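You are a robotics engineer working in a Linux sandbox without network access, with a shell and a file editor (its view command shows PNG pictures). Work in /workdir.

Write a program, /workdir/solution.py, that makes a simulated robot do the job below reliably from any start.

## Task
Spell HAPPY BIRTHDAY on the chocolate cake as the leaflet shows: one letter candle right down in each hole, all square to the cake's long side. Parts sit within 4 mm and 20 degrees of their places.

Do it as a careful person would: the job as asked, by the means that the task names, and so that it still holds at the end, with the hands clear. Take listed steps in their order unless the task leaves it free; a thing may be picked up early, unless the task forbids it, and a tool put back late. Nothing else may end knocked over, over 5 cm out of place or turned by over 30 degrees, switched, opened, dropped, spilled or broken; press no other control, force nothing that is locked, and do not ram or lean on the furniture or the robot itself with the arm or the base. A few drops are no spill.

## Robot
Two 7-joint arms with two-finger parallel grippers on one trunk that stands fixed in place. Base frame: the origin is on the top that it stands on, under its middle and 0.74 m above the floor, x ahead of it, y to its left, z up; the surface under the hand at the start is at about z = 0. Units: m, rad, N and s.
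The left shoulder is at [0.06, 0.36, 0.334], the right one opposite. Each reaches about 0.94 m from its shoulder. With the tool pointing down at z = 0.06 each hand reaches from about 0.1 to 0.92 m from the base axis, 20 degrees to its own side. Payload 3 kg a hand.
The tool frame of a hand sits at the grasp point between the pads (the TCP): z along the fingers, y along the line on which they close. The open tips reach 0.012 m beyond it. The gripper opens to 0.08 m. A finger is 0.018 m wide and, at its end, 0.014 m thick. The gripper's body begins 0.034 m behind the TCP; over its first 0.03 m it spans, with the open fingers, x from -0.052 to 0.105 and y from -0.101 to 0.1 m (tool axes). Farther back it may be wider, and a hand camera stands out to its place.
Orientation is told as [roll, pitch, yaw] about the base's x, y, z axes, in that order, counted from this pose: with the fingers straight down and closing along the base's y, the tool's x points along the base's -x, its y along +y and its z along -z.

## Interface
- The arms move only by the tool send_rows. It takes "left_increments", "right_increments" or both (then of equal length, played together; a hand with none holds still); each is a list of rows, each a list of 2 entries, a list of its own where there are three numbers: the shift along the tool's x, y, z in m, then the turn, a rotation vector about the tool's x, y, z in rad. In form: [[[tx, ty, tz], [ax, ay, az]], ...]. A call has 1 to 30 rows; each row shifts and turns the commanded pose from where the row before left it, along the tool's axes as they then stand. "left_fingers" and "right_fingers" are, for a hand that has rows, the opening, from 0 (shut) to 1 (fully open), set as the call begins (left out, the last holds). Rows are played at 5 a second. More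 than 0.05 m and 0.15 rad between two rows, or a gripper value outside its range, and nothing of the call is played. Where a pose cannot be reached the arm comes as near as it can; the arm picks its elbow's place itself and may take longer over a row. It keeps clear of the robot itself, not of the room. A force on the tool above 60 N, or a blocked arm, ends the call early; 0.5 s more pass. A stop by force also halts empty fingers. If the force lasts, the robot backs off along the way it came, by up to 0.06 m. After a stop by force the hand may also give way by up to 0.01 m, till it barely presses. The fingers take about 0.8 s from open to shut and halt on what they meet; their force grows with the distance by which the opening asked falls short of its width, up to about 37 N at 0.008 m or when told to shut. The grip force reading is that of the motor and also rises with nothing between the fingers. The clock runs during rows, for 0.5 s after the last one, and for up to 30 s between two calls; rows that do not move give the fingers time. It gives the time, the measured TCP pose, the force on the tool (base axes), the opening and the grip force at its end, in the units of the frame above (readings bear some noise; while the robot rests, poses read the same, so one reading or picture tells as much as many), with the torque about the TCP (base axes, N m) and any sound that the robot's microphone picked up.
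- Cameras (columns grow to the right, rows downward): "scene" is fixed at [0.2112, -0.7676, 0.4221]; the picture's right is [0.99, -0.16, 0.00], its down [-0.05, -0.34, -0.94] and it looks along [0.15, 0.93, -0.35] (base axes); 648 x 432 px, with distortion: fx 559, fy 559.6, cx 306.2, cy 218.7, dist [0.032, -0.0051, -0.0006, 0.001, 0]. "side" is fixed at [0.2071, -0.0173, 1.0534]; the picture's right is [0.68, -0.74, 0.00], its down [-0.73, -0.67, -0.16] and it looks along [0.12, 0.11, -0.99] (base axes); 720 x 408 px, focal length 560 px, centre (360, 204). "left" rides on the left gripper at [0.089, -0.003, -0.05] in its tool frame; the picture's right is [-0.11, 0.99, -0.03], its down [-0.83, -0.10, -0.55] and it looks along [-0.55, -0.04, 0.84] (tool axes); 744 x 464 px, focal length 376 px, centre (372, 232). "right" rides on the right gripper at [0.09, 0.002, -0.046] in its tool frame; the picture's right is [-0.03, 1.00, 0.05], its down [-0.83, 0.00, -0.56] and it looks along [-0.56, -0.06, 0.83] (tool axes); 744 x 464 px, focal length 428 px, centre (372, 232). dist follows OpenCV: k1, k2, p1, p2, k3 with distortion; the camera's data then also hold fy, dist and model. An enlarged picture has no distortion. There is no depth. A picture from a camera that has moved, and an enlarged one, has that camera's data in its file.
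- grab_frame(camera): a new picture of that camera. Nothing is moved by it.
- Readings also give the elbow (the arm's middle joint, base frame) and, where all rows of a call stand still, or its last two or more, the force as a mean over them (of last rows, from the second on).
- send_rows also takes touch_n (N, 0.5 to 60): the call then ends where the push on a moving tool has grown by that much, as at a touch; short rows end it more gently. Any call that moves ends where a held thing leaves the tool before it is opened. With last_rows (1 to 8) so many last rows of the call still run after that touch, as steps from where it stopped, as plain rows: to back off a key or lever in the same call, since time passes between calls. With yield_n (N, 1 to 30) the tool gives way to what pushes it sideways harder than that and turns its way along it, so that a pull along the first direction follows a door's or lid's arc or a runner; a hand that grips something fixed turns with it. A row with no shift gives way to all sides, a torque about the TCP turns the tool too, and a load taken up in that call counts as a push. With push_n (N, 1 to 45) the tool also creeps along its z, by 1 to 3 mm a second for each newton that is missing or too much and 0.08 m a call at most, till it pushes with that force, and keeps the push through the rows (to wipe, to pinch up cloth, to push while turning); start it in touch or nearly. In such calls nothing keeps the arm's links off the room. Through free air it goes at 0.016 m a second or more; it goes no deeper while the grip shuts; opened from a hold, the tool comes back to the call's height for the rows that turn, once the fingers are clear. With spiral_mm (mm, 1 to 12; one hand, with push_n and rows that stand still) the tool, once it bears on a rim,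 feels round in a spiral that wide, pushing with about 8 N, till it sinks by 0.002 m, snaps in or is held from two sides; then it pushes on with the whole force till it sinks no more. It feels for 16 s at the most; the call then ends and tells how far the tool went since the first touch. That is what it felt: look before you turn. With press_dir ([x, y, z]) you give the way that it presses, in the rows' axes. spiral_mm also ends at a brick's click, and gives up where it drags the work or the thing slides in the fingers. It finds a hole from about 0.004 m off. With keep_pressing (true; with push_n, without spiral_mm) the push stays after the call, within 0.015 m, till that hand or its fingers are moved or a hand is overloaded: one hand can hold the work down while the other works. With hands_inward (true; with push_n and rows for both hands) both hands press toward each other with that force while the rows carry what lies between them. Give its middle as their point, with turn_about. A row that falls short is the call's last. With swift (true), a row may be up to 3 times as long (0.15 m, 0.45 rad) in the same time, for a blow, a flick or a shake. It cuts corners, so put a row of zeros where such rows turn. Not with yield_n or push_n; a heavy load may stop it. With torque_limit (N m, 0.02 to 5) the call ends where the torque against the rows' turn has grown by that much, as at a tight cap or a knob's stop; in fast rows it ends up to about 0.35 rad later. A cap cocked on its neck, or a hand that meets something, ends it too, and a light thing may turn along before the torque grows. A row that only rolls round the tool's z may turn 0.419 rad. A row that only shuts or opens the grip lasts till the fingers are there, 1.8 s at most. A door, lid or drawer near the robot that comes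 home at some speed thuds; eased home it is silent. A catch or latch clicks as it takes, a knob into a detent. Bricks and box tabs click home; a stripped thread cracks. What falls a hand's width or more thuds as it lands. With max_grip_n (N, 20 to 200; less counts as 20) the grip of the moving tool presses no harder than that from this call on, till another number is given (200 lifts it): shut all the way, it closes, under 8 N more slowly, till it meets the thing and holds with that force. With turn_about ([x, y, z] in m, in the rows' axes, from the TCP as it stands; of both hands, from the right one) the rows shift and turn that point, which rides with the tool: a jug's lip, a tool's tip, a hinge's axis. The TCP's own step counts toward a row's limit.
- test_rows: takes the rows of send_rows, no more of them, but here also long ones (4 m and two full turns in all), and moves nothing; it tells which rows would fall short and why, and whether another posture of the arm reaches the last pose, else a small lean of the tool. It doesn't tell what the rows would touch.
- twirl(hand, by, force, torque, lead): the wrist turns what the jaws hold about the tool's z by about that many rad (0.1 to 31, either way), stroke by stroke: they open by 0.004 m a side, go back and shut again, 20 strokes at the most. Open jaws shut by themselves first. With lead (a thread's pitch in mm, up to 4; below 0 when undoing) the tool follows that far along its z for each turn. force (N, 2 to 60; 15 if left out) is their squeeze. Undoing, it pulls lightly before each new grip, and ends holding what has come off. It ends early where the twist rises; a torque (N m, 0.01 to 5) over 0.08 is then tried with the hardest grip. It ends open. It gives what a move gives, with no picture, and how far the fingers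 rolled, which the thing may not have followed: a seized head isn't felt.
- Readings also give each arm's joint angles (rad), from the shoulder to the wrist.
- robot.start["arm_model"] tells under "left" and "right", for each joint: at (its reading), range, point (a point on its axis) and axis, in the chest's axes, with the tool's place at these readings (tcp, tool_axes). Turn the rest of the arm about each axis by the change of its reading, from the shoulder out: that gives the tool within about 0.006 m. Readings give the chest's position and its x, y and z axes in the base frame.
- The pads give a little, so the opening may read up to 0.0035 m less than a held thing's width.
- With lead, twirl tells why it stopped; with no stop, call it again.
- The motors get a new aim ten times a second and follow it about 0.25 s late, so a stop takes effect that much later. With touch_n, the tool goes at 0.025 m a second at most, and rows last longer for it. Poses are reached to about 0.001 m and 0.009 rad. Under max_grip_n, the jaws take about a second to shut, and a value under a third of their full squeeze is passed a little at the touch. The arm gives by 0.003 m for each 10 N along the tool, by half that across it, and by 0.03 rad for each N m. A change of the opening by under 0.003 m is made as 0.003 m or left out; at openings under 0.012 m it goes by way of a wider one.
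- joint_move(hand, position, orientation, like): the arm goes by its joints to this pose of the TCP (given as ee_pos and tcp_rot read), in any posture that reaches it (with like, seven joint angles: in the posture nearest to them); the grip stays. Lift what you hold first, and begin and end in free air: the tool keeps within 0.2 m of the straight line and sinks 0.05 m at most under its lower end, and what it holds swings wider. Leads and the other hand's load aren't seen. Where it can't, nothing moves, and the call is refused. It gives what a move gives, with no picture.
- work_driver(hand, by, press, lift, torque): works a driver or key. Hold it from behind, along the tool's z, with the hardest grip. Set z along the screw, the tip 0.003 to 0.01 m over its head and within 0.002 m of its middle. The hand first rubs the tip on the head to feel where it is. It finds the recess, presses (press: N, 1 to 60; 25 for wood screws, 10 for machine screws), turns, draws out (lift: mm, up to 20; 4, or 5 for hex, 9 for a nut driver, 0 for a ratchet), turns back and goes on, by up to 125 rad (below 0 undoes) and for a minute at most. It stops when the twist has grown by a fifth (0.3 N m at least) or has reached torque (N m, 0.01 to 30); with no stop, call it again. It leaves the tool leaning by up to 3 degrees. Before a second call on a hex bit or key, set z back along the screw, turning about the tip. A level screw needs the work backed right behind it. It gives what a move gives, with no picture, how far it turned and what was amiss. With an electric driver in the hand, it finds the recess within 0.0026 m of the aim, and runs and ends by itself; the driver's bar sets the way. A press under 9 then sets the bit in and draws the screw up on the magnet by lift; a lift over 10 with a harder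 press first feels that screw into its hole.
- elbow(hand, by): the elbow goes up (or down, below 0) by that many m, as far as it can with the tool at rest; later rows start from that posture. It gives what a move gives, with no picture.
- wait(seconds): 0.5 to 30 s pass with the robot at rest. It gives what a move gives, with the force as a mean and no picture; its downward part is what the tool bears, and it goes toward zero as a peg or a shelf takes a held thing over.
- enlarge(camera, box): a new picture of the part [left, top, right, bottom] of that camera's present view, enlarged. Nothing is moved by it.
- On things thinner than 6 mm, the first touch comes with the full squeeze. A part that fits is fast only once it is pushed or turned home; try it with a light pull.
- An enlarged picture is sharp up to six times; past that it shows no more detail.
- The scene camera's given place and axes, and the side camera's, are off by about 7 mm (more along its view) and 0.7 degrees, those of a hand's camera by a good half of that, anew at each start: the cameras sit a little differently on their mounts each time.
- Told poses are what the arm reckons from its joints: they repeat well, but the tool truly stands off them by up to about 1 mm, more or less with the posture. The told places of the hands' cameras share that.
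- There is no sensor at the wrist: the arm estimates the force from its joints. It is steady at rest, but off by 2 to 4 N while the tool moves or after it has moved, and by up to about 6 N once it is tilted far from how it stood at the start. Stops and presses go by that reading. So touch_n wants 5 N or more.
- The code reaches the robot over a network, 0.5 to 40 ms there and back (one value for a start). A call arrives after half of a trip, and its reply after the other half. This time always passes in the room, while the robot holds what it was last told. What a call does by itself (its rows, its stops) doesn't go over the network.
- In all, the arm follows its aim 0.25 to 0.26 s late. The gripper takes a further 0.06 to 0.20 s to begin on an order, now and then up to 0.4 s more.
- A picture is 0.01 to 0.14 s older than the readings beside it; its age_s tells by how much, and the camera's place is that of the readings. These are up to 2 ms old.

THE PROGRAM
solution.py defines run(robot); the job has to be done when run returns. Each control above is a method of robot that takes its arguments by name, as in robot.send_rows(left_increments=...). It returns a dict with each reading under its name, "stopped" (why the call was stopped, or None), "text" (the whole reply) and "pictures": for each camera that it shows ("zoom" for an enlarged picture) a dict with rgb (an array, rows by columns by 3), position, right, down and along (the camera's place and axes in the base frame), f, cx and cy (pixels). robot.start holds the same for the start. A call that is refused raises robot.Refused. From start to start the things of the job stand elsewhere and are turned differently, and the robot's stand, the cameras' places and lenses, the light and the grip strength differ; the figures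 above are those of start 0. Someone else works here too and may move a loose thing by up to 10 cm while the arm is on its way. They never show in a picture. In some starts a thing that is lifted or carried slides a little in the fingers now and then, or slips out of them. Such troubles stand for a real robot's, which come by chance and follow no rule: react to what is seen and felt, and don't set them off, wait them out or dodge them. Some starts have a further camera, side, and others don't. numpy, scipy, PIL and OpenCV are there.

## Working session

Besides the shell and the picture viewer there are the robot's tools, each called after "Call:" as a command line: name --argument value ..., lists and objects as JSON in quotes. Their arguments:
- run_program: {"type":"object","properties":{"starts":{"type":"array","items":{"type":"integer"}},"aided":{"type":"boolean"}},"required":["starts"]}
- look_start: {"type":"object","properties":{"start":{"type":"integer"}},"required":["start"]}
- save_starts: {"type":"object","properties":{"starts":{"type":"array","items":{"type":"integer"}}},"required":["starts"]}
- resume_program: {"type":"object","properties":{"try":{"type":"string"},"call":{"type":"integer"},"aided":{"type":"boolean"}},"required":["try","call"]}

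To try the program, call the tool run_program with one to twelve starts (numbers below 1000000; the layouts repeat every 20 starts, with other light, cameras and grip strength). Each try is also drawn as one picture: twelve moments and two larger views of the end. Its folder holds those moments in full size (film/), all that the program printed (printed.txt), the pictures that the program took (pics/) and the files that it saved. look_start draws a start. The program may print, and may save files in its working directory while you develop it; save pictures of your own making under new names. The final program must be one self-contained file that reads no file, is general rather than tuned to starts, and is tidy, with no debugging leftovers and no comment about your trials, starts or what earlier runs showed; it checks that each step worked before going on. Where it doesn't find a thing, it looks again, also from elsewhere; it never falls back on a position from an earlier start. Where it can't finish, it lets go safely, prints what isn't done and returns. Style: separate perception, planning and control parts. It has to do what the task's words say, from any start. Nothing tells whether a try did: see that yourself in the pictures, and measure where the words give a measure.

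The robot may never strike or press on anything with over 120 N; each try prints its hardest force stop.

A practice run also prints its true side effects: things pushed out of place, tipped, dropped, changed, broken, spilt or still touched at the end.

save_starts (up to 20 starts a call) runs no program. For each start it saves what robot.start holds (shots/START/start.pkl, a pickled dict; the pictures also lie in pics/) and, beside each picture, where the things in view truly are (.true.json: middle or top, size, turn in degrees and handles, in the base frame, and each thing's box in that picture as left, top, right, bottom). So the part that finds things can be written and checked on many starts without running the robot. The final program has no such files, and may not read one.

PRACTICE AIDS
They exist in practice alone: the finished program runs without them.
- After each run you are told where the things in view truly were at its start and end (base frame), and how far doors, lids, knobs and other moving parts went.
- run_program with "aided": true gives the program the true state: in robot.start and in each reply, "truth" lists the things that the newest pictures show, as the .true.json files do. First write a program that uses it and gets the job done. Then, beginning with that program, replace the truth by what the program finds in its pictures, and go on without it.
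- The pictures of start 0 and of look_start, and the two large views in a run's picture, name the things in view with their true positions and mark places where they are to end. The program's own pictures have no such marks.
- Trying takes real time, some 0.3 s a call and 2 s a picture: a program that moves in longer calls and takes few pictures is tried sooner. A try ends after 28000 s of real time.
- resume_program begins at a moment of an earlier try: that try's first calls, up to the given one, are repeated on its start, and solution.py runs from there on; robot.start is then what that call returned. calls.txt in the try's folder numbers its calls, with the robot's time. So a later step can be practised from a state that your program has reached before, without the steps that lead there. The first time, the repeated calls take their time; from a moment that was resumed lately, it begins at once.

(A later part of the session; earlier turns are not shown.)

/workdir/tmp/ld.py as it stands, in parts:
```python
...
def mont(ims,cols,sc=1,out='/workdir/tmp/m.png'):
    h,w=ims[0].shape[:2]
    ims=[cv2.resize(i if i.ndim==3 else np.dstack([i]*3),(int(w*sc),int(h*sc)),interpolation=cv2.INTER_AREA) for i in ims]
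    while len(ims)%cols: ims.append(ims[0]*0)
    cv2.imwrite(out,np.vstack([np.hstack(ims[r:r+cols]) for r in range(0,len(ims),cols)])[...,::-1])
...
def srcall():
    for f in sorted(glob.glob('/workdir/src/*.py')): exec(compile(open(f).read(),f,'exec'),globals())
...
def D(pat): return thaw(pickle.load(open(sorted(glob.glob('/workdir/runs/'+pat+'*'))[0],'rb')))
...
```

```bash
cd /workdir && for s in 8 9 11 12 13; do echo "=== $s"; grep -B4 -A1 SETBACK runs/021_start$s/log.txt | cut -c1-260; done
```

```text
=== 8
  78   135   29/ 107       send_ [0.38  0.349 0.083] 0.0086 [-0.7, -0.2, 0.4] [(array([-1.5,  0.4, 16.6]), 3)]
  79   137   29/ 111       send_ [0.379 0.35  0.18 ] 0.0086 [-0.5, 0.3, -0.1] [(array([-0.6,  0.2, 16.4]), 3)]
  80   139   30/ 116       joint [0.373 0.206 0.33 ] 0.0086 [-0.4, -1.1, 0.6] [(array([-0.4, -0.1, 16.8]), 13)]
  81   141   30/ 119       joint [0.381 0.164 0.189] 0.0086 [-0.8, -0.1, 0.5] [(array([-1.1, -0.4, 16.2]), 25)]
  82   143   30/ 120 SETBACK Refusal the left arm refused a move: it found no way there; nothing moved [array([-0.66 , -0.122,  1.293,  2.48 , -0.094,  1.126, -3.22 ]), array([ 0.145, -0.702,  0.003,  2.002,  0.002,  1.497,  0.   ])]
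  83   143   30/ 122       joint [0.364 0.09  0.176] 0.0086 [-1.3, -0.2, -0.4] [(array([-1.2, -0. , 16.8]), 15)]
--
 314   491   83/ 633       send_ [0.307 0.012 0.08 ] 0.0086 [0.1, -0.6, 4.4] [(array([-2.6, -0.1, 15.4]), 1)]
 318   496   83/ 638   seated I sup 0.92 [] tip [0.2 0.2 0.7] mid [-1.6  0.8  0.7] rot [-0.8 -2.3  0.7] true err [-0.1  0.8  0.5] tilt 3 yaw -81.0
 318   496   85/ 640 PICK 7 R left [ 0.217 -0.291 -0.002] w 9 tilt 12.0 2.49 [ 0.583  0.644  0.763  1.834 -0.491  0.689 -3.406]
 324   504   85/ 645   confirm R sup 0.91 [] tip [-0.  -0.7 -0. ] mid [-0.  -0.6 -0. ] rot [-0.2 -0.   1.1] true err [-0.3  0.4  1.7] tilt 3 yaw -104.0
 325   506   85/ 646 SETBACK Setback the left arm fell short: out of reach [array([ 0.695,  0.785,  0.653,  1.845, -0.649,  0.539, -3.253]), array([ 0.147, -0.7  ,  0.002,  2.   ,  0.   ,  1.499, -0.002])]
 329   512   92/ 656 PICK 7 R left [ 0.216 -0.291 -0.002] w 9 tilt 24.0 1.67 [ 0.494  0.634  0.831  2.001 -0.557  0.381 -3.322]
=== 9
 195   315   52/ 380       send_ [ 0.355 -0.099  0.113] 0.0093 [-0.9, 5.4, 1.5] [(array([ 0.5, -0.4, 19.1]), 1)]
 197   317   52/ 384       send_ [ 0.355 -0.099  0.097] 0.0093 [-2.8, 5.4, 1.4] [(array([ 0.7,  0.6, 19.7]), 1)]
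 201   322   53/ 388   seated P sup 0.89 [] tip [0.1 0.4 0.6] mid [-1.2  0.   0.6] rot [ 0.4 -1.6 -0.7] true err [-2.3  1.9  0.2] tilt 3 yaw -93.0
 201   322   64/ 400 PICK 3 P right [ 0.248 -0.435  0.005] w 26 tilt 24.0 2.53 [ 0.705 -1.291 -1.21   2.91  -0.874  1.688  0.743]
 207   344   64/ 412 SETBACK Refusal the right arm refused a move: it found no way there; nothing moved [array([ 0.143, -0.7  ,  0.003,  1.998,  0.003,  1.499,  0.   ]), array([ 1.059, -1.011, -1.187,  2.841, -0.808,  1.356, -0.663])]
 209   345   64/ 414 SETBACK Refusal the right arm refused a move: it found no way there; nothing moved [array([ 0.143, -0.7  ,  0.003,  1.998,  0.003,  1.499,  0.   ]), array([ 0.887, -1.159, -1.199,  2.875, -0.846,  1.529,  0.049])]
 214   350   64/ 417   confirm P sup 0.97 [] tip [-0.1  0.5  0. ] mid [-0.1  0.5  0. ] rot [ 0.  -0.  -0.3] true err [ 0.2 -0.1  0.4] tilt 3 yaw -106.0
--
 261   421   73/ 507   locate_held P sup 0.65 [0.87 0.76] tip [-1.2 -1.5 -2.2] mid [-4.1 -1.4 -2.3] rot [-0.1 -3.5  1. ] true err [-1.9  4.1 -3. ] tilt 2 yaw -93.0
 261   421   74/ 508   locate_held P sup 0.60 [0.86 0.79] tip [-1.2 -1.5 -2.1] mid [-4.  -1.4 -2.2] rot [-0.1 -3.3  0.9] true err [-1.9  4.  -2.9] tilt 2 yaw -93.0
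 261   421   74/ 508   hole 3 True top [ 0.03   0.394  1.065  2.168 -0.471  0.831 -3.375] watch [ 0.228 -0.777 -0.51   2.834 -0.002  1.129 -1.881] [0.359 0.058 0.218]
 263   424   74/ 514     rings right 0 of 4 [0. 0. 0.] [0. 0. 0.]
 263   424   74/ 514 SETBACK Surprise the cake is no longer where it was [array([ 0.159,  0.534,  0.904,  2.173, -0.646,  0.724, -3.267]), array([ 0.23 , -0.78 , -0.513,  2.834, -0.007,  1.131, -1.874])]
 265   424   74/ 518       send_ [ 0.329 -0.125  0.194] 0.0093 [-2.1, -2.2, -3.3] [(array([ 1.3, -0.5, 18.5]), 2)]
--
 519   802  121/1087       send_ [ 0.289 -0.081  0.114] 0.0093 [-0.3, 3.6, 1.5] [(array([-1.4,  0.2, 19. ]), 1)]
 521   804  122/1090       send_ [ 0.289 -0.081  0.097] 0.0093 [-0.5, 3.8, 1.4] [(array([-1.4,  0.3, 19.3]), 1)]
 525   810  122/1094   seated T sup 0.94 [] tip [ 0.1 -0.   0.8] mid [ 0.7 -1.1  0.8] rot [ 1.2  0.8 -1. ] true err [ 0.1 -0.4  0.5] tilt 1 yaw -94.0
 525   810  124/1097 PICK 9 H right [ 0.327 -0.443  0.005] w 9 tilt 0.0 2.91 [ 0.645 -1.207 -1.174  2.968 -1.12   1.278 -0.888]
 531   820  124/1103 SETBACK Setback the right arm can't get down to the H [array([ 0.145, -0.698,  0.003,  1.998,  0.005,  1.503, -0.007]), array([ 0.653, -1.216, -1.18 ,  2.964, -1.122,  1.286, -0.885])]
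 531   820  127/1108 PICK 9 H right [ 0.327 -0.443  0.005] w 9 tilt 12.0 3.26 [-1.04  -0.758  0.766  2.984  0.857  1.02   0.767]
--
 541   835  128/1123       send_ [ 0.327 -0.443  0.096] 0.0093 [0.3, 1.5, 0.4] [(array([-5.3, -0.4, 18.3]), 3)]
 542   838  128/1126       send_ [ 0.327 -0.443  0.194] 0.0092 [-1.7, 2.6, -0.8] [(array([-5.1,  0.1, 18. ]), 3)]
 543   839  129/1132       joint [ 0.267 -0.32   0.299] 0.0092 [-0.1, 0.9, 1.1] [(array([-5.1, -0.5, 18.3]), 32)]
 544   842  129/1134       joint [ 0.27  -0.292  0.225] 0.0092 [-1.0, 2.2, 0.2] [(array([-5.4,  0.1, 18.2]), 54)]
 545   844  129/1134 SETBACK Refusal the right arm refused a move: it found no way there; nothing moved [array([ 0.143, -0.698,  0.002,  1.998,  0.005,  1.503, -0.007]), array([-0.841, -0.237,  1.306,  2.562, -0.03 ,  1.717, -0.099])]
 546   844  129/1136       joint [ 0.273 -0.248  0.212] 0.0092 [-0.9, 3.7, -0.2] [(array([-4.9,  0.1, 18. ]), 53)]
--
 559   860  129/1165       send_ [ 0.288 -0.111  0.115] 0.0092 [-0.8, 0.9, 1.6] [(array([-4.9, -0.4, 18.3]), 0)]
 561   862  129/1169       send_ [ 0.288 -0.111  0.097] 0.0092 [-1.6, 1.5, 2.1] [(array([-5. , -0.5, 17.8]), 0)]
 565   867  130/1173   seated H sup 0.92 [] tip [-0.2 -0.3  0.9] mid [-0.7  1.4  0.8] rot [-1.9 -0.6 -0.7] true err [0.7 0.2 0.5] tilt 2 yaw 86.0
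 565   867  133/1176 PICK 10 D left [ 0.333 -0.38   0.005] w 9 tilt 12.0 1.5 [ 0.811  0.901  0.591  1.259 -0.498  0.918 -3.172]
 565   867  134/1177 SETBACK Refusal the right arm found no clear way [array([-0.316, -0.028,  0.944,  2.025,  0.267,  1.197, -1.995]), array([-1.314,  0.621,  2.117,  2.756, -0.709,  1.031, -0.113])]
 577   890  135/1192   confirm D sup 0.72 [] tip [-0.2 -0.1  0. ] mid [-0.2 -0.   0. ] rot [-0.  -0.   0.2] true err [-0.  -0.2  0.5] tilt 3 yaw -84.0
=== 11
 109   196   37/ 216       send_ [ 0.38  -0.198  0.186] 0.0087 [-0.3, -1.2, -0.5] [(array([ 0.3, -0.5, 16.4]), 1)]
 110   198   38/ 221       joint [ 0.384 -0.173  0.262] 0.0087 [-0.1, -0.8, -0.7] [(array([ 0.6, -0.6, 16.9]), 7)]
 111   201   38/ 225       joint [ 0.356 -0.141  0.313] 0.0087 [-0.2, -1.0, -1.5] [(array([ 0.5,  0.3, 17.1]), 15)]
 112   203   38/ 228       joint [ 0.345 -0.111  0.185] 0.0087 [-2.0, -1.3, -1.4] [(array([ 0.6, -0.7, 16.8]), 27)]
 113   205   38/ 229 SETBACK Refusal the right arm refused a move: it found no way there; nothing moved [array([ 0.141, -0.702,  0.005,  2.   ,  0.005,  1.501, -0.003]), array([-0.501, -0.01 ,  1.297,  2.45 , -0.18 ,  1.161, -3.051])]
 114   205   38/ 232       joint [ 0.334 -0.056  0.196] 0.0087 [0.0, -1.1, -0.7] [(array([ 0.8, -0. , 16.1]), 17)]
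--
 213   354   56/ 445       send_ [0.353 0.443 0.186] 0.0084 [0.0, 0.0, -0.2] [(array([-2.2,  0.4, 15.9]), 3)]
 214   356   57/ 451       joint [0.398 0.352 0.25 ] 0.0084 [0.2, -0.3, -1.9] [(array([-2.6, -0.1, 16.3]), 9)]
 215   359   57/ 455       joint [0.396 0.267 0.323] 0.0084 [0.3, 0.4, -1.2] [(array([-2.4,  0.1, 15.9]), 15)]
 216   361   57/ 459       joint [0.395 0.175 0.182] 0.0084 [1.3, 1.4, -1.9] [(array([-2.3,  0.1, 15.8]), 36)]
 217   364   57/ 459 SETBACK Refusal the left arm refused a move: it found no way there; nothing moved [array([-0.74 , -0.056,  1.295,  2.473, -0.08 ,  1.1  , -2.494]), array([ 0.147, -0.7  ,  0.003,  1.998,  0.002,  1.503,  0.002])]
 218   364   57/ 459 SETBACK Refusal the left arm refused a move: it found no way there; nothing moved [array([-0.74 , -0.056,  1.295,  2.473, -0.08 ,  1.1  , -2.494]), array([ 0.147, -0.7  ,  0.003,  1.998,  0.002,  1.503,  0.002])]
 220   364   57/ 465       send_ [0.372 0.069 0.187] 0.0084 [0.5, 1.4, 0.0] [(array([-2.6, -0.3, 16.6]), 27)]
 221   367   57/ 465 SETBACK Refusal the left arm refused a move: it found no way there; nothing moved [array([-0.496, -0.047,  1.251,  2.466,  0.044,  0.915, -3.218]), array([ 0.147, -0.7  ,  0.003,  1.998,  0.002,  1.503,  0.002])]
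 223   367   57/ 471       send_ [ 0.346 -0.035  0.287] 0.0084 [0.9, -0.4, -0.4] [(array([-2.4, -0.3, 15.9]), 3)]
--
 272   441   62/ 598       send_ [0.309 0.122 0.085] 0.0084 [-1.0, -2.0, 0.7] [(array([ 0. ,  0.1, 16.2]), 0)]
 276   446   62/ 603   seated B sup 0.86 [] tip [-1.2  0.3  0.9] mid [-1.3  0.2  0.9] rot [ 0.1 -0.1 -0. ] true err [0.2 0.9 1. ] tilt 0 yaw -91.0
 276   446   64/ 605 PICK 6 I right [ 0.435 -0.32   0.004] w 9 tilt 0.0 0.76 [ 0.149 -0.251 -0.045  2.783 -0.02   0.61  -1.346]
 282   457   64/ 612   confirm I sup 0.39 [] tip [1.8 1.  0.1] mid [1.8 1.  0.1] rot [  0.    0.  -11.6] true err [1.5 1.  0.4] tilt 7 yaw -94.0
 282   457   64/ 612 SETBACK Surprise the I is no longer where it was [array([ 0.126, -0.702,  0.012,  2.004,  0.012,  1.497, -0.016]), array([ 0.161, -0.253, -0.058,  2.786, -0.023,  0.606, -1.344])]
 300   476   65/ 630   find_cake 1.97 [0.339 0.023 0.061]
=== 12
 254   397   65/ 502     rings left 3 of 2 [-0.   0.4  0.2] [ 0.2  0.9 -1. ]
 254   397   65/ 502   locate_held B sup 0.84 [0.12 0.72] tip [ 0.1 -0.3  0.3] mid [-2.2 -0.1  0.3] rot [-0.3 -2.8  0.6] true err [0.5 1.3 1.1] tilt 4 yaw -95.0
 254   397   66/ 503   locate_held B sup 0.81 [0.05 0.8 ] tip [-0.5 -0.2  0.3] mid [-2.2 -0.1  0.2] rot [-0.2 -2.   0.8] true err [0.6 1.5 1. ] tilt 4 yaw -95.0
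 254   397   66/ 503   hole 5 False top [-0.038  0.293  1.091  2.478 -0.41   0.161 -3.246] watch [ 0.371  1.008  2.463  2.831 -0.69   1.907 -3.187] [-0.06  -0.478  0.203]
 254   397   68/ 505 SETBACK Refusal the left arm found no clear way [array([-0.103, -0.55 ,  0.047,  2.845,  0.508,  1.176, -2.229]), array([ 0.419,  0.405,  0.578,  2.44 , -0.639, -0.002, -3.068])]
 256   397   68/ 519       send_ [0.285 0.136 0.185] 0.0093 [1.2, 0.3, -0.9] [(array([-7.7, -0.6, 17. ]), 4)]
--
 267   419   70/ 565     rings left 2 of 2 [0.2 0.1 0.1] [ 0.1  1.  -0.1]
 267   419   71/ 566   locate_held B sup 0.76 [0.   0.72 0.83] tip [ 0.2 -0.3  0.4] mid [-2.1 -0.4  0.4] rot [ 0.1 -2.8 -0.3] true err [0.2 0.8 0.6] tilt 4 yaw -95.0
 267   419   72/ 567   locate_held B sup 0.76 [0.   0.72 0.83] tip [ 0.2 -0.3  0.4] mid [-2.1 -0.4  0.4] rot [ 0.1 -2.8 -0.3] true err [0.2 0.8 0.6] tilt 4 yaw -95.0
 267   419   72/ 567   hole 5 False top [-0.035  0.293  1.089  2.477 -0.414  0.164 -3.245] watch [ 0.371  1.008  2.463  2.831 -0.69   1.907 -3.187] [-0.06  -0.478  0.203]
 267   419   74/ 569 SETBACK Refusal the left arm found no clear way [array([-0.41 , -0.895,  0.154,  2.829,  0.428,  1.443, -2.101]), array([ 0.421,  0.407,  0.576,  2.438, -0.642, -0.002, -3.065])]
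 269   419   74/ 585       send_ [0.284 0.136 0.185] 0.0093 [0.5, 1.1, -0.7] [(array([-7.1, -0.4, 16.8]), 4)]
--
 383   587   91/ 853       send_ [0.255 0.05  0.087] 0.0093 [-0.5, 0.9, 0.0] [(array([ 2.8,  0.7, 18.1]), 1)]
 387   592   91/ 857   seated T sup 0.93 [] tip [ 0.  -0.3  1.1] mid [ 1.  -1.7  1. ] rot [ 1.7  1.2 -1.1] true err [0.3 0.3 1.5] tilt 2 yaw -96.0
 387   592   94/ 860 PICK 9 H right [ 0.392 -0.323 -0.001] w 9 tilt 12.0 0.81 [-0.55  -0.476  0.684  2.889  0.778  0.749  1.17 ]
 394   603   94/ 867   confirm H sup 0.25 [] tip [ 3.7  8.8 -0.3] mid [ 3.7  8.9 -0.3] rot [-0.   0.   1.7] true err [-0.1  0.8  1.8] tilt 5 yaw -95.0
 394   603   94/ 867 SETBACK Surprise the H is no longer where it was [array([ 0.141, -0.7  ,  0.005,  1.998,  0.005,  1.499,  0.   ]), array([-0.564, -0.483,  0.696,  2.889,  0.791,  0.752,  1.161])]
 410   618   95/ 884   find_cake 1.97 [0.286 0.029 0.06 ]
--
 462   705  107/ 985       send_ [0.251 0.015 0.088] 0.009 [0.9, 0.0, 1.0] [(array([ 0. ,  0.1, 18.7]), 1)]
 466   710  108/ 990   seated H sup 0.81 [] tip [1.8 0.1 0.1] mid [-0.4 -1.5  0. ] rot [ 2.  -2.7  0.8] true err [0.6 1.5 0.5] tilt 4 yaw -94.0
 466   710  109/ 991 PICK 10 D left [ 0.386 -0.26  -0.001] w 9 tilt 0.0 0.93 [ 0.904  0.628  0.223  1.564 -0.158  0.968 -0.176]
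 473   721  109/ 999   confirm D sup 0.18 [] tip [-1.3 -0.1 -0.2] mid [-1.3 -0.1 -0.2] rot [ 0.   0.  -4.5] true err [7.1 0.  1.2] tilt 7 yaw -77.0
 473   721  109/ 999 SETBACK Surprise the D is no longer where it was [array([ 0.895,  0.63 ,  0.232,  1.56 , -0.161,  0.972, -0.173]), array([ 0.145, -0.698,  0.003,  1.997,  0.   ,  1.506, -0.002])]
 487   734  110/1011   find_cake 1.64 [0.286 0.029 0.06 ]
--
 520   790  120/1065       send_ [ 0.382 -0.257  0.185] 0.0093 [-0.3, 1.0, -1.2] [(array([-3.1,  0.3, 17.8]), 4)]
 521   792  120/1069       joint [ 0.379 -0.224  0.262] 0.0093 [-0.2, 0.1, -1.3] [(array([-3.3,  0.2, 18. ]), 11)]
 522   794  120/1072       joint [ 0.333 -0.174  0.313] 0.0093 [-2.1, 0.4, -1.2] [(array([-3.4,  0.4, 18.3]), 19)]
 523   795  120/1075       joint [ 0.298 -0.13   0.186] 0.0093 [-1.5, 0.0, -0.8] [(array([-2.8,  0.5, 18.8]), 33)]
 524   796  120/1075 SETBACK Refusal the right arm refused a move: it found no way there; nothing moved [array([ 0.147, -0.7  ,  0.002,  1.998, -0.002,  1.501, -0.005]), array([-0.482, -0.037,  1.391,  2.484, -0.229,  1.326, -0.593])]
 525   796  120/1078       joint [ 0.272 -0.071  0.199] 0.0093 [-1.1, 0.5, -0.9] [(array([-3.2,  0.7, 18.1]), 24)]
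=== 13
 134   222   37/ 254       send_ [0.299 0.103 0.1  ] 0.0089 [0.1, 0.6, 1.4] [(array([-1.9,  0. , 20.3]), 0)]
 136   224   38/ 258       send_ [0.299 0.103 0.085] 0.0089 [-0.2, 1.5, 1.0] [(array([-2.4, -0.1, 19.9]), 0)]
 140   229   38/ 261   seated A sup 0.87 [] tip [0.2 0.6 1.4] mid [1.1 1.3 1.4] rot [-0.9  1.1 -0.1] true err [0.3 0.9 5. ] tilt 1 yaw 127.0
 140   229   42/ 266 PICK 2 P right [ 0.368 -0.287  0.002] w 9 tilt 12.0 0.87 [-0.727 -0.651  0.979  2.855  0.897  1.009  0.588]
 140   229   43/ 268 SETBACK Refusal the left arm found no clear way [array([ 1.723, -0.602, -1.051,  2.843, -0.794,  0.742, -2.69 ]), array([ 0.222,  0.548,  0.637,  1.672,  0.033,  1.307, -2.262])]
 151   251   44/ 280   confirm P sup 0.88 [] tip [ 1.5 -0.1 -0.1] mid [ 1.5 -0.  -0.1] rot [-0.1 -0.  -0.7] true err [ 0.9 -0.9  4.7] tilt 4 yaw -63.0
--
 337   526   78/ 667       send_ [0.24  0.077 0.113] 0.0089 [-1.0, -1.2, 0.6] [(array([-2.3,  0.1, 20.6]), 1)]
 338   529   78/ 669       send_ [0.241 0.076 0.107] 0.0089 [-1.5, -0.7, 1.4] [(array([-1.8, -0.1, 20.1]), 1)]
 339   530   78/ 674    !! send_rows stopped in row 6 (left hand): the force on the tool changed by as much as was asked; the commanded pose now lies on the row's line, as far along as the tool got []
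 339   530   78/ 674       send_ [0.24  0.075 0.105] 0.0089 [-1.3, -0.8, 1.3] [(array([-2. ,  0.2, 20. ]), 0)]
 339   532   78/ 674 SETBACK Setback the left arm fell short: stopped in row 6 (left hand): the force on the tool changed by as much as was asked; the commanded pose now lies on the row's line, as far along as the tool got [array([ 2.15 , -0.171, -1.257,  2.86
 342   533   78/ 683       send_ [0.241 0.076 0.185] 0.0089 [-0.9, -1.3, 0.2] [(array([-1.6,  0.1, 19.6]), 1)]
--
 352   551   79/ 723   locate_held R sup 0.83 [0.94 0.54] tip [ 0.8 -0.4 -2.1] mid [ 2.3 -0.3 -2.1] rot [-0.   1.9  0.1] true err [-0.1  1.1  2.8] tilt 1 yaw -53.0
 354   551   79/ 730       send_ [0.239 0.078 0.115] 0.0089 [-0.9, 0.5, -0.6] [(array([-1.7, -0.4, 19.6]), 1)]
 355   554   79/ 732       send_ [0.239 0.078 0.109] 0.0089 [-1.6, -0.7, 1.7] [(array([-1.7,  0.7, 19.4]), 1)]
 356   555   79/ 737       send_ [0.239 0.079 0.101] 0.0089 [-1.1, -3.1, 1.2] [(array([-1.8,  0.6, 19.6]), 1)]
 357   557   79/ 738 SETBACK Setback the R missed its hole [array([ 2.313, -0.295, -1.504,  2.864, -0.749,  0.442,  0.59 ]), array([-0.878,  0.468,  1.501,  2.309, -0.04 ,  0.916, -1.784])]
 360   558   79/ 748       send_ [0.239 0.079 0.185] 0.0089 [-1.9, -0.1, 0.4] [(array([-1.6,  0.5, 19.7]), 1)]
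```

```bash
cd /workdir && head -24 runs/021_start13/log.txt | cut -c1-250; sed -n '/PICK 7/,/seated R/p' runs/021_start13/log.txt | cut -c1-220 | grep -v joint; ls runs/021_start13 | head -30; cat runs/021_start13/printed.txt | head -40 | cut -c1-300
```

```text
  22    25    2/  21   find_cake 1.95 [0.287 0.066 0.065]
  22    25    3/  22   find_cake 1.04 [0.289 0.065 0.065]
  22    25    4/  23   find_cake 1.16 [0.288 0.062 0.065]
  22    25    6/  25   find_cake 1.92 [0.286 0.066 0.065]
  22    25    7/  26   find_cake 1.91 [0.286 0.06  0.065]
  22    25    8/  27   find_cake 1.66 [0.286 0.065 0.065]
  22    25    8/  27   cake [292.691  64.155  60.436] -52.7 0.9755 [array([ 4.5, -1.3, -4.5]), array([-0.7,  9.1, -1.3])]
  22    25    9/  28   leaflet (array([0.579, 0.123, 0.127]), array([0.217, 0.158, 0.011]))
  22    25    9/  28   views [('right', array([0.06, 0.11, 0.23])), ('right', array([ 0.06, -0.11,  0.23])), ('right', array([-0.12,  0.  ,  0.23]))]
  22    25    9/  28   views [('left', array([ 0.11, -0.06,  0.23])), ('left', array([0.06, 0.11, 0.23])), ('left', array([-0.09, -0.05,  0.3 ]))]
  51    77   11/  65   cake [290.8    62.748  59.625] -52.8 0.9743 [array([-5. ,  0.6,  1.7]), array([-0.7, -6. , -2.5])]
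  51    77   12/  67   leaflet (array([0.58 , 0.121, 0.126]), array([0.218, 0.158, 0.011]))
  51    77   13/  70   stands [(array([0.338, 0.385, 0.007]), array([0.1  , 0.11 , 0.013])), (array([ 0.365, -0.283,  0.007]), array([0.099, 0.089, 0.013]))] [ 0.212 -0.32 ]
  51    77   13/  70   views [('left', array([0.08, 0.14, 0.25])), ('left', array([ 0.08, -0.14,  0.25])), ('right', array([-0.14, -0.08,  0.25]))]
  64   102   14/  92   views [('left', array([0.08, 0.14, 0.25])), ('left', array([-0.16,  0.  ,  0.25])), ('right', array([ 0.08, -0.14,  0.25]))]
  80   129   26/ 124   candles 13 of 13 B[261. 339.] A[408. 330.] Y[338. 391.] Y[416. 446.] P[335. 336.] T[411. 388.] H[342. 450.] A[ 333. -240.] R[ 275. -284.] I[ 462. -290.] P[ 368. -287.] H[ 427. -243.] D[ 391. -196.]
  80   129   30/ 128 PICK 0 H right [ 0.427 -0.243  0.002] w 9 tilt 0.0 0.81 [ 0.321 -0.223 -0.016  2.76  -0.006  0.605 -1.792]
  83   147   30/ 138   confirm H sup 0.88 [] tip [ 0.6 -0.1  0. ] mid [ 0.6 -0.1  0. ] rot [-0.   0.   1.3] true err [-0.4  0.6  4.7] tilt 3 yaw -59.0
  85   149   30/ 140   confirm H sup 0.87 [] tip [0.5 0.5 0.1] mid [0.5 0.6 0.1] rot [-0.1  0.  -0.3] true err [-1.1  0.7  4.8] tilt 3 yaw -59.0
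  88   154   30/ 148       send_ [ 0.426 -0.243  0.088] 0.0089 [1.2, 1.0, 1.8] [(array([ 2.3, -0.3, 20.3]), 3)]
  89   156   30/ 152       send_ [ 0.426 -0.243  0.185] 0.0089 [0.3, 0.4, -0.5] [(array([ 3. ,  0.4, 21.3]), 2)]
  90   158   30/ 155       joint [ 0.406 -0.117  0.185] 0.0089 [1.4, -0.6, 2.3] [(array([ 3.1,  0.2, 20.8]), 5)]
  91   160   30/ 158    stray right [-0.052  0.029  1.024  2.413 -0.133  0.82  -1.152] [0.309, 0.019, 0.663, 2.414, -0.119, 0.819, -1.166]
  91   160   30/ 158       joint [0.331 0.021 0.198] 0.0089 [0.3, 1.9, 0.4] [(array([ 2.8,  0.4, 21. ]), 6)]
 313   489   76/ 596 PICK 7 R left [ 0.275 -0.284  0.001] w 9 tilt 0.0 1.17 [ 0.79   0.627  0.546  1.661 -0.381  0.962  0.479]
 320   502   76/ 604   confirm R sup 0.78 [] tip [-0.2  3.9 -0. ] mid [-0.2  3.9 -0. ] rot [-0.1 -0.   1.8] true err [0.1 1.7 4.6] tilt 5 yaw -56.0
 322   504   76/ 606   confirm R sup 0.75 [] tip [-1.1 -0.4 -0. ] mid [-1.1 -0.3 -0. ] rot [-0.2 -0.  -0.2] true err [-0.8  2.4  4.5] tilt 5 yaw -56.0
 325   508   76/ 615       send_ [ 0.277 -0.281  0.088] 0.0089 [-1.9, -1.0, -0.8] [(array([-2.2, -0.4, 21.1]), 4)]
 326   511   76/ 620       send_ [ 0.275 -0.283  0.185] 0.0089 [-1.6, -0.9, 0.5] [(array([-1.9,  0.3, 20.2]), 5)]
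 329   518   77/ 635   hole 7 True top [ 1.946 -0.426 -1.093  2.717 -0.59   0.723  0.435] watch [ 0.377 -0.087  0.15   2.456  0.585  0.932 -2.111] [0.285 0.024 0.173]
 332   523   77/ 647     rings left 4 of 3 [0.8 0.5 0.1] [-1.1  0.6  1.4]
 332   523   77/ 647   locate_held R sup 0.87 [0.89] tip [ 3.4  0.2 -1.6] mid [ 1.8 -0.  -1.6] rot [ 0.3 -1.9  0.2] true err [-0.2  0.2  3.1] tilt 4 yaw -53.0
 333   523   77/ 657       send_ [0.29  0.049 0.117] 0.0089 [-1.4, 0.5, 0.8] [(array([-2.4,  0. , 20.2]), 4)]
 334   526   77/ 658     rings left 4 of 3 [0.9 0.8 0.1] [-1.2  0.4  0.9]
 335   526   77/ 659     rings right 0 of 3 [0. 0. 0.] [0. 0. 0.]
 335   526   78/ 660   locate_held R sup 0.64 [0.91 0.72] tip [0.7 0.7 1.6] mid [-2.2  0.7  1.5] rot [ 0.1 -3.7  0.2] true err [-1.7  3.3  5.5] tilt 4 yaw -53.0
 337   526   78/ 667       send_ [0.24  0.077 0.113] 0.0089 [-1.0, -1.2, 0.6] [(array([-2.3,  0.1, 20.6]), 1)]
 338   529   78/ 669       send_ [0.241 0.076 0.107] 0.0089 [-1.5, -0.7, 1.4] [(array([-1.8, -0.1, 20.1]), 1)]
 339   530   78/ 674    !! send_rows stopped in row 6 (left hand): the force on the tool changed by as much as was asked; the commanded pose now lies on the row's line, as far along as the tool got []
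 339   530   78/ 674       send_ [0.24  0.075 0.105] 0.0089 [-1.3, -0.8, 1.3] [(array([-2. ,  0.2, 20. ]), 0)]
 339   532   78/ 674 SETBACK Setback the left arm fell short: stopped in row 6 (left hand): the force on the tool changed by as much as was asked; the commanded pose now lies on the row's line, as far along as the tool g
 342   533   78/ 683       send_ [0.241 0.076 0.185] 0.0089 [-0.9, -1.3, 0.2] [(array([-1.6,  0.1, 19.6]), 1)]
 345   542   78/ 695   hole 7 True top [ 2.072 -0.564 -1.22   2.698 -0.71   0.873  0.525] watch [-0.879  0.451  1.499  2.311 -0.016  0.914 -1.803] [0.274 0.083 0.173]
 349   547   79/ 710     rings left 4 of 3 [0.7 0.2 0. ] [-0.5  0.6  1.5]
 349   547   79/ 711   locate_held R sup 0.94 [0.93] tip [-1.3 -0.  -0.1] mid [-0.2 -0.  -0.1] rot [0.  1.4 0. ] true err [-1.3  2.9  4.7] tilt 1 yaw -53.0
 350   547   79/ 721       send_ [0.283 0.059 0.116] 0.0089 [0.8, 0.1, 2.8] [(array([-1.8, -0.2, 19.4]), 1)]
 351   551   79/ 722     rings left 3 of 2 [0.6 0.5 0.2] [-0.8  0.2  0.9]
 352   551   79/ 723     rings right 0 of 3 [0. 0. 0.] [0. 0. 0.]
 352   551   79/ 723   locate_held R sup 0.83 [0.94 0.54] tip [ 0.8 -0.4 -2.1] mid [ 2.3 -0.3 -2.1] rot [-0.   1.9  0.1] true err [-0.1  1.1  2.8] tilt 1 yaw -53.0
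 354   551   79/ 730       send_ [0.239 0.078 0.115] 0.0089 [-0.9, 0.5, -0.6] [(array([-1.7, -0.4, 19.6]), 1)]
 355   554   79/ 732       send_ [0.239 0.078 0.109] 0.0089 [-1.6, -0.7, 1.7] [(array([-1.7,  0.7, 19.4]), 1)]
 356   555   79/ 737       send_ [0.239 0.079 0.101] 0.0089 [-1.1, -3.1, 1.2] [(array([-1.8,  0.6, 19.6]), 1)]
 357   557   79/ 738 SETBACK Setback the R missed its hole [array([ 2.313, -0.295, -1.504,  2.864, -0.749,  0.442,  0.59 ]), array([-0.878,  0.468,  1.501,  2.309, -0.04 ,  0.916, -1.784])]
 360   558   79/ 748       send_ [0.239 0.079 0.185] 0.0089 [-1.9, -0.1, 0.4] [(array([-1.6,  0.5, 19.7]), 1)]
 364   569   80/ 768   hole 7 True top [ 2.035 -0.476 -1.176  2.69  -0.63   0.794  0.463] watch [ 0.111 -0.685  0.636  2.849  0.878  0.877 -1.535] [ 0.222 -0.135  0.211]
 367   574   81/ 779     rings left 4 of 3 [ 0.7  0.4 -0.5] [-0.9  0.2  1.7]
 367   574   81/ 780   locate_held R sup 0.93 [0.92] tip [-0.7 -0.1  0.7] mid [-0.5 -0.1  0.7] rot [ 0.   0.3 -0. ] true err [-0.4  1.   3.5] tilt 1 yaw -53.0
 368   574   81/ 789       send_ [0.291 0.049 0.118] 0.0089 [-1.3, 0.5, 1.7] [(array([-1.6, -0.2, 19.7]), 1)]
 369   578   81/ 790     rings left 4 of 3 [0.7 0.4 0.1] [-0.5  0.3  0.8]
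 370   578   81/ 790     rings right 3 of 3 [ 0.4  0.3 -0. ] [-0.9  1.7 -0.2]
 370   578   81/ 791   locate_held R sup 0.75 [0.91 0.86] tip [ 0.8  0.1 -0.1] mid [-1.7  0.3 -0.2] rot [-0.3 -3.2  0.3] true err [-0.4  1.9  2.9] tilt 1 yaw -53.0
 372   578   81/ 798       send_ [0.24  0.077 0.115] 0.0089 [-0.8, -0.4, 1.2] [(array([-2.1, -0.3, 19.4]), 2)]
 373   580   81/ 800       send_ [0.24  0.077 0.11 ] 0.0089 [-1.8, -0.7, 1.0] [(array([-2.1, -0.1, 19.4]), 2)]
 374   581   81/ 806       send_ [0.24  0.076 0.1  ] 0.0089 [0.8, -1.7, 1.2] [(array([-1.2,  0.2, 20.3]), 2)]
 376   584   81/ 811       send_ [0.24  0.077 0.086] 0.0089 [-1.1, 0.8, 0.9] [(array([-1.8, -0.2, 19.4]), 2)]
 380   589   82/ 816   seated R sup 0.88 [] tip [0.8 0.1 1. ] mid [ 1.8 -0.1  1. ] rot [ 0.3  1.2 -0.4] true err [0.3 0.6 4.6] tilt 3 yaw -53.0
calls.txt
d0051_find_stands.pkl
d0080_read_spots.pkl
d0083_confirm.pkl
d0085_confirm.pkl
d0096_locate_held.pkl
d0099_locate_held.pkl
d0109_seated.pkl
d0114_confirm.pkl
d0116_confirm.pkl
d0127_locate_held.pkl
d0130_locate_held.pkl
d0140_seated.pkl
d0140_setback.pkl
d0151_confirm.pkl
d0153_confirm.pkl
d0163_locate_held.pkl
d0166_locate_held.pkl
d0176_seated.pkl
d0182_confirm.pkl
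d0184_confirm.pkl
d0193_locate_held.pkl
d0196_locate_held.pkl
d0206_seated.pkl
d0211_confirm.pkl
d0213_confirm.pkl
d0222_locate_held.pkl
d0225_locate_held.pkl
d0227_locate_held.pkl
d0229_locate_held.pkl
Setback: the left arm fell short: stopped in row 6 (left hand): the force on the tool changed by as much as was asked; the commanded pose now lies on the row's line, as far along as the tool got
Setback: the R missed its hole
HAPPY BIRTHDAY stands on the cake.
```

```bash
cd /workdir && ls runs | tr '\n' ' '; echo; for d in runs/018* runs/021*; do echo -n "$d  "; grep " cake \[" $d/log.txt | head -2 | tail -1 | cut -c22-200 | tr '\n' ' '; grep -E "seated" $d/log.txt | grep -o "true err \[[^]]*\]" | tr -d '[]' | awk '{x+=$3;y+=$4;z+=$5;n++} END{if(n)printf("  err %.1f %.1f %.1f",x/n,y/n,z/n); print ""}'; done; cat tmp/kin0.py | head -30
```

```text
002_start7 003_start0 004_start0 005_start0 006_start10 006_start12 006_start16 006_start18 006_start4 006_start7 006_start8 006_start9 007_start0 008_start0 009_start0 010_start0 011_start0 012_start0 013_start0 014_start0 015_start0 017_start0 018_start1 018_start2 018_start3 018_start4 018_start5 018_start6 019_start2 020_start9 021_start10 021_start11 021_start12 021_start13 021_start14 021_start7 021_start8 021_start9 022_start10 023_start10 024_start10 
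runs/018_start1    cake [382.223 -45.924  59.2  ] -104.5 1.0036 [array([-0.9,  1.6,  0.2]), array([-1.1, -0.5, -0.1])] 
runs/018_start2    cake [285.681 -51.42   65.915] -98.2 1.0032 [array([1.4, 0. , 0.5]), array([-0.9, -0.8,  0. ])] 
runs/018_start3    cake [304.046  24.795  69.363] -52.1 1.0478 [array([-0.3,  2.2,  0.3]), array([-1.2, -0.9, -0.2])] 
runs/018_start4    cake [382.792 -61.656  61.878] 100.9 1.0022 [array([-0.4, -0.8, -0.2]), array([-0. , -1.4,  0.1])] 
runs/018_start5    cake [383.475  61.615  57.899] -91.6 0.9394 [array([ 0. , -1.5, -0.7]), array([0.3, 2. , 0. ])] 
runs/018_start6    cake [388.189 -61.241  64.43 ] -69.7 1.0058 [array([-1. ,  1.3, -0.4]), array([-2.8, -1.3,  0.3])] 
runs/021_start10    cake [289.098 -71.629  62.905] 158.7 1.0093 [array([-0.3, -1.8, -0.2]), array([-0.1, -0.7,  0.5])]   err 0.5 -0.1 1.7
runs/021_start11    cake [338.301  22.464  61.275] -90.7 0.9508 [array([-0.6,  0.5,  0.6]), array([-0.2, -0.1, -0.6])]   err 0.1 0.5 0.9
runs/021_start12    cake [285.239  28.746  60.105] -94.8 1.0199 [array([-4. , -0.1,  0.4]), array([ 0.4,  1.4, -0.8])]   err -0.0 0.5 1.1
runs/021_start13    cake [290.8    62.748  59.625] -52.8 0.9743 [array([-5. ,  0.6,  1.7]), array([-0.7, -6. , -2.5])]   err -0.2 0.8 4.3
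runs/021_start14    cake [388.478  -2.398  58.866] -85.5 1.0047 [array([ 0.7, -0.8,  0.6]), array([ 0.3, -1.4, -0.2])]   err 0.3 -0.2 0.8
runs/021_start7    cake [305.778  39.556  63.132] -0.8 1.0303 [array([3.1, 1.2, 0.8]), array([-1.3,  0.6, -0.9])]   err -0.6 0.3 2.2
runs/021_start8    cake [347.242 -53.73   54.857] -81.6 0.9586 [array([-5.6,  2.6, -3.9]), array([-2.5,  0.7, -0.7])]   err 0.0 0.5 0.5
runs/021_start9    cake [320.08  -93.028  68.17 ] -93.1 1.0471 [array([-1.1,  1.8, -0.4]), array([-0.9, -1.2, -0.8])]   err -0.1 0.2 0.5
import numpy as np, pickle, json, glob
from scipy.spatial.transform import Rotation as Rot
R0=np.diag([-1.,1.,-1.])
def things(i):
    th={}
    for f in glob.glob(f'/workdir/shots/{i}/pics/*.true.json'):
        for t in json.load(open(f))['things']: th[(t['name'],tuple(t['centre']))]=t
    return list(th.values())
def start(i): return pickle.load(open(f'/workdir/shots/{i}/start.pkl','rb'))
class Kin:
    def __init__(s,m,chest):
        s.at=np.array(m['at']); s.lo,s.hi=np.array(m['range']).T
        s.pt=np.array(m['point'])+chest; s.ax=np.array(m['axis']); s.ax/=np.linalg.norm(s.ax,axis=1)[:,None]
        s.tcp=np.array(m['tcp'])+chest; s.Rt=Rot.from_matrix(np.array(m['tool_axes']).T).as_matrix()
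        s.K=np.array([np.cross(np.eye(3),a) for a in s.ax])
    def fk(s,q):
        q=np.atleast_2d(q); d=q-s.at; n=len(q)
        R=np.tile(np.eye(3),(n,1,1)); t=np.zeros((n,3)); P=[];A=[]
        for j in range(7):
            p=R@s.pt[j]+t; P.append(p); A.append(R@s.ax[j])
            R=R@(np.eye(3)+np.sin(d[:,j,None,None])*s.K[j]+(1-np.cos(d[:,j,None,None]))*(s.K[j]@s.K[j]))
            t=p-R@s.pt[j]
        return R@s.tcp+t,R@s.Rt,np.stack(P,1),np.stack(A,1)
    def ik(s,p,R,q,it=60,m=0.03):
        q=np.array(q,float)
        for _ in range(it):
            x,Rx,P,A=s.fk(q)
            e=np.c_[p-x,0.3*Rot.from_matrix(R@Rx.transpose(0,2,1)).as_rotvec()]
            J=np.concatenate([np.cross(A,x[:,None]-P),0.3*A],2).transpose(0,2,1)
            for k in range(2):
```

```bash
cd /workdir && cat > tmp/x1.py <<'E'
exec(open('/workdir/tmp/ld.py').read()); srcall()
ims=[]
for n in ['021_start13/d0335_loc','021_start13/d0352_loc','021_start9/d0261_loc']:
    c,tool,pics,*_=D(n)
    for p in pics[-2:]: ims.append(p.rgb)
mont(ims,2,0.8)
E
python tmp/x1.py; sed -n '/PICK 3 P/,/Surprise/p' runs/021_start9/log.txt | grep -E "rings|hole|locate|seated" | cut -c1-200
```

```text
 222   368   68/ 438   hole 10 True top [ 1.166 -0.218 -0.394  2.611 -0.182  1.154 -0.087] watch [ 0.244 -0.939  0.544  2.85   0.833  1.02  -1.227] [-0.327 -0.052  0.267]
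 225   372   68/ 442     rings right 5 of 5 [ 2.2  0.6 -0.2] [-0.6  3.1  5. ]
 225   372   68/ 442   locate_held P sup 0.79 [0.94] tip [-2.  -0.8  0.2] mid [-2.1  0.9  0.1] rot [-2.  -0.2 -0.2] true err [-1.6  2.1 -0.1] tilt 1 yaw -33.0
 227   376   69/ 448     rings right 2 of 2 [ 2.4  0.5 -0.2] [-0.3  3.6  2.2]
 228   376   69/ 449     rings left 2 of 3 [-0.4 -0.7 -0. ] [ 2.7 -2.   0.1]
 228   376   69/ 449   locate_held P sup 0.77 [0.91 0.93] tip [-2.3 -0.4  0.1] mid [-2.5  1.3  0.1] rot [-2.  -0.3  0. ] true err [-1.8  2.5 -0.1] tilt 1 yaw -33.0
 238   386   69/ 460   seated P sup 0.87 [] tip [0.5 0.2 0.9] mid [-1.1 -0.   0.9] rot [ 0.3 -1.9 -0.4] true err [-1.4  2.1  0.5] tilt 2 yaw -33.0
 254   412   72/ 489   hole 3 True top [ 0.03   0.394  1.065  2.168 -0.471  0.831 -3.375] watch [ 0.789 -0.429 -0.729  2.672  0.054  0.965 -2.073] [0.239 0.156 0.173]
 258   417   72/ 498     rings left 4 of 3 [1.6 1.3 0.9] [-2.2  2.   3.5]
 258   417   72/ 499   locate_held P sup 0.77 [0.94] tip [ 2.6 -1.5  2. ] mid [ 1.  -1.5  2. ] rot [ 0.  -1.9  0.2] true err [-1.6 -0.3  2.3] tilt 2 yaw -93.0
 260   421   72/ 506     rings left 2 of 3 [2.  1.6 1.1] [-2.1  2.2  0.9]
 261   421   72/ 506     rings right 0 of 4 [0. 0. 0.] [0. 0. 0.]
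 261   421   73/ 507   locate_held P sup 0.65 [0.87 0.76] tip [-1.2 -1.5 -2.2] mid [-4.1 -1.4 -2.3] rot [-0.1 -3.5  1. ] true err [-1.9  4.1 -3. ] tilt 2 yaw -93.0
 261   421   74/ 508   locate_held P sup 0.60 [0.86 0.79] tip [-1.2 -1.5 -2.1] mid [-4.  -1.4 -2.2] rot [-0.1 -3.3  0.9] true err [-1.9  4.  -2.9] tilt 2 yaw -93.0
 261   421   74/ 508   hole 3 True top [ 0.03   0.394  1.065  2.168 -0.471  0.831 -3.375] watch [ 0.228 -0.777 -0.51   2.834 -0.002  1.129 -1.881] [0.359 0.058 0.218]
 263   424   74/ 514     rings right 0 of 4 [0. 0. 0.] [0. 0. 0.]
```

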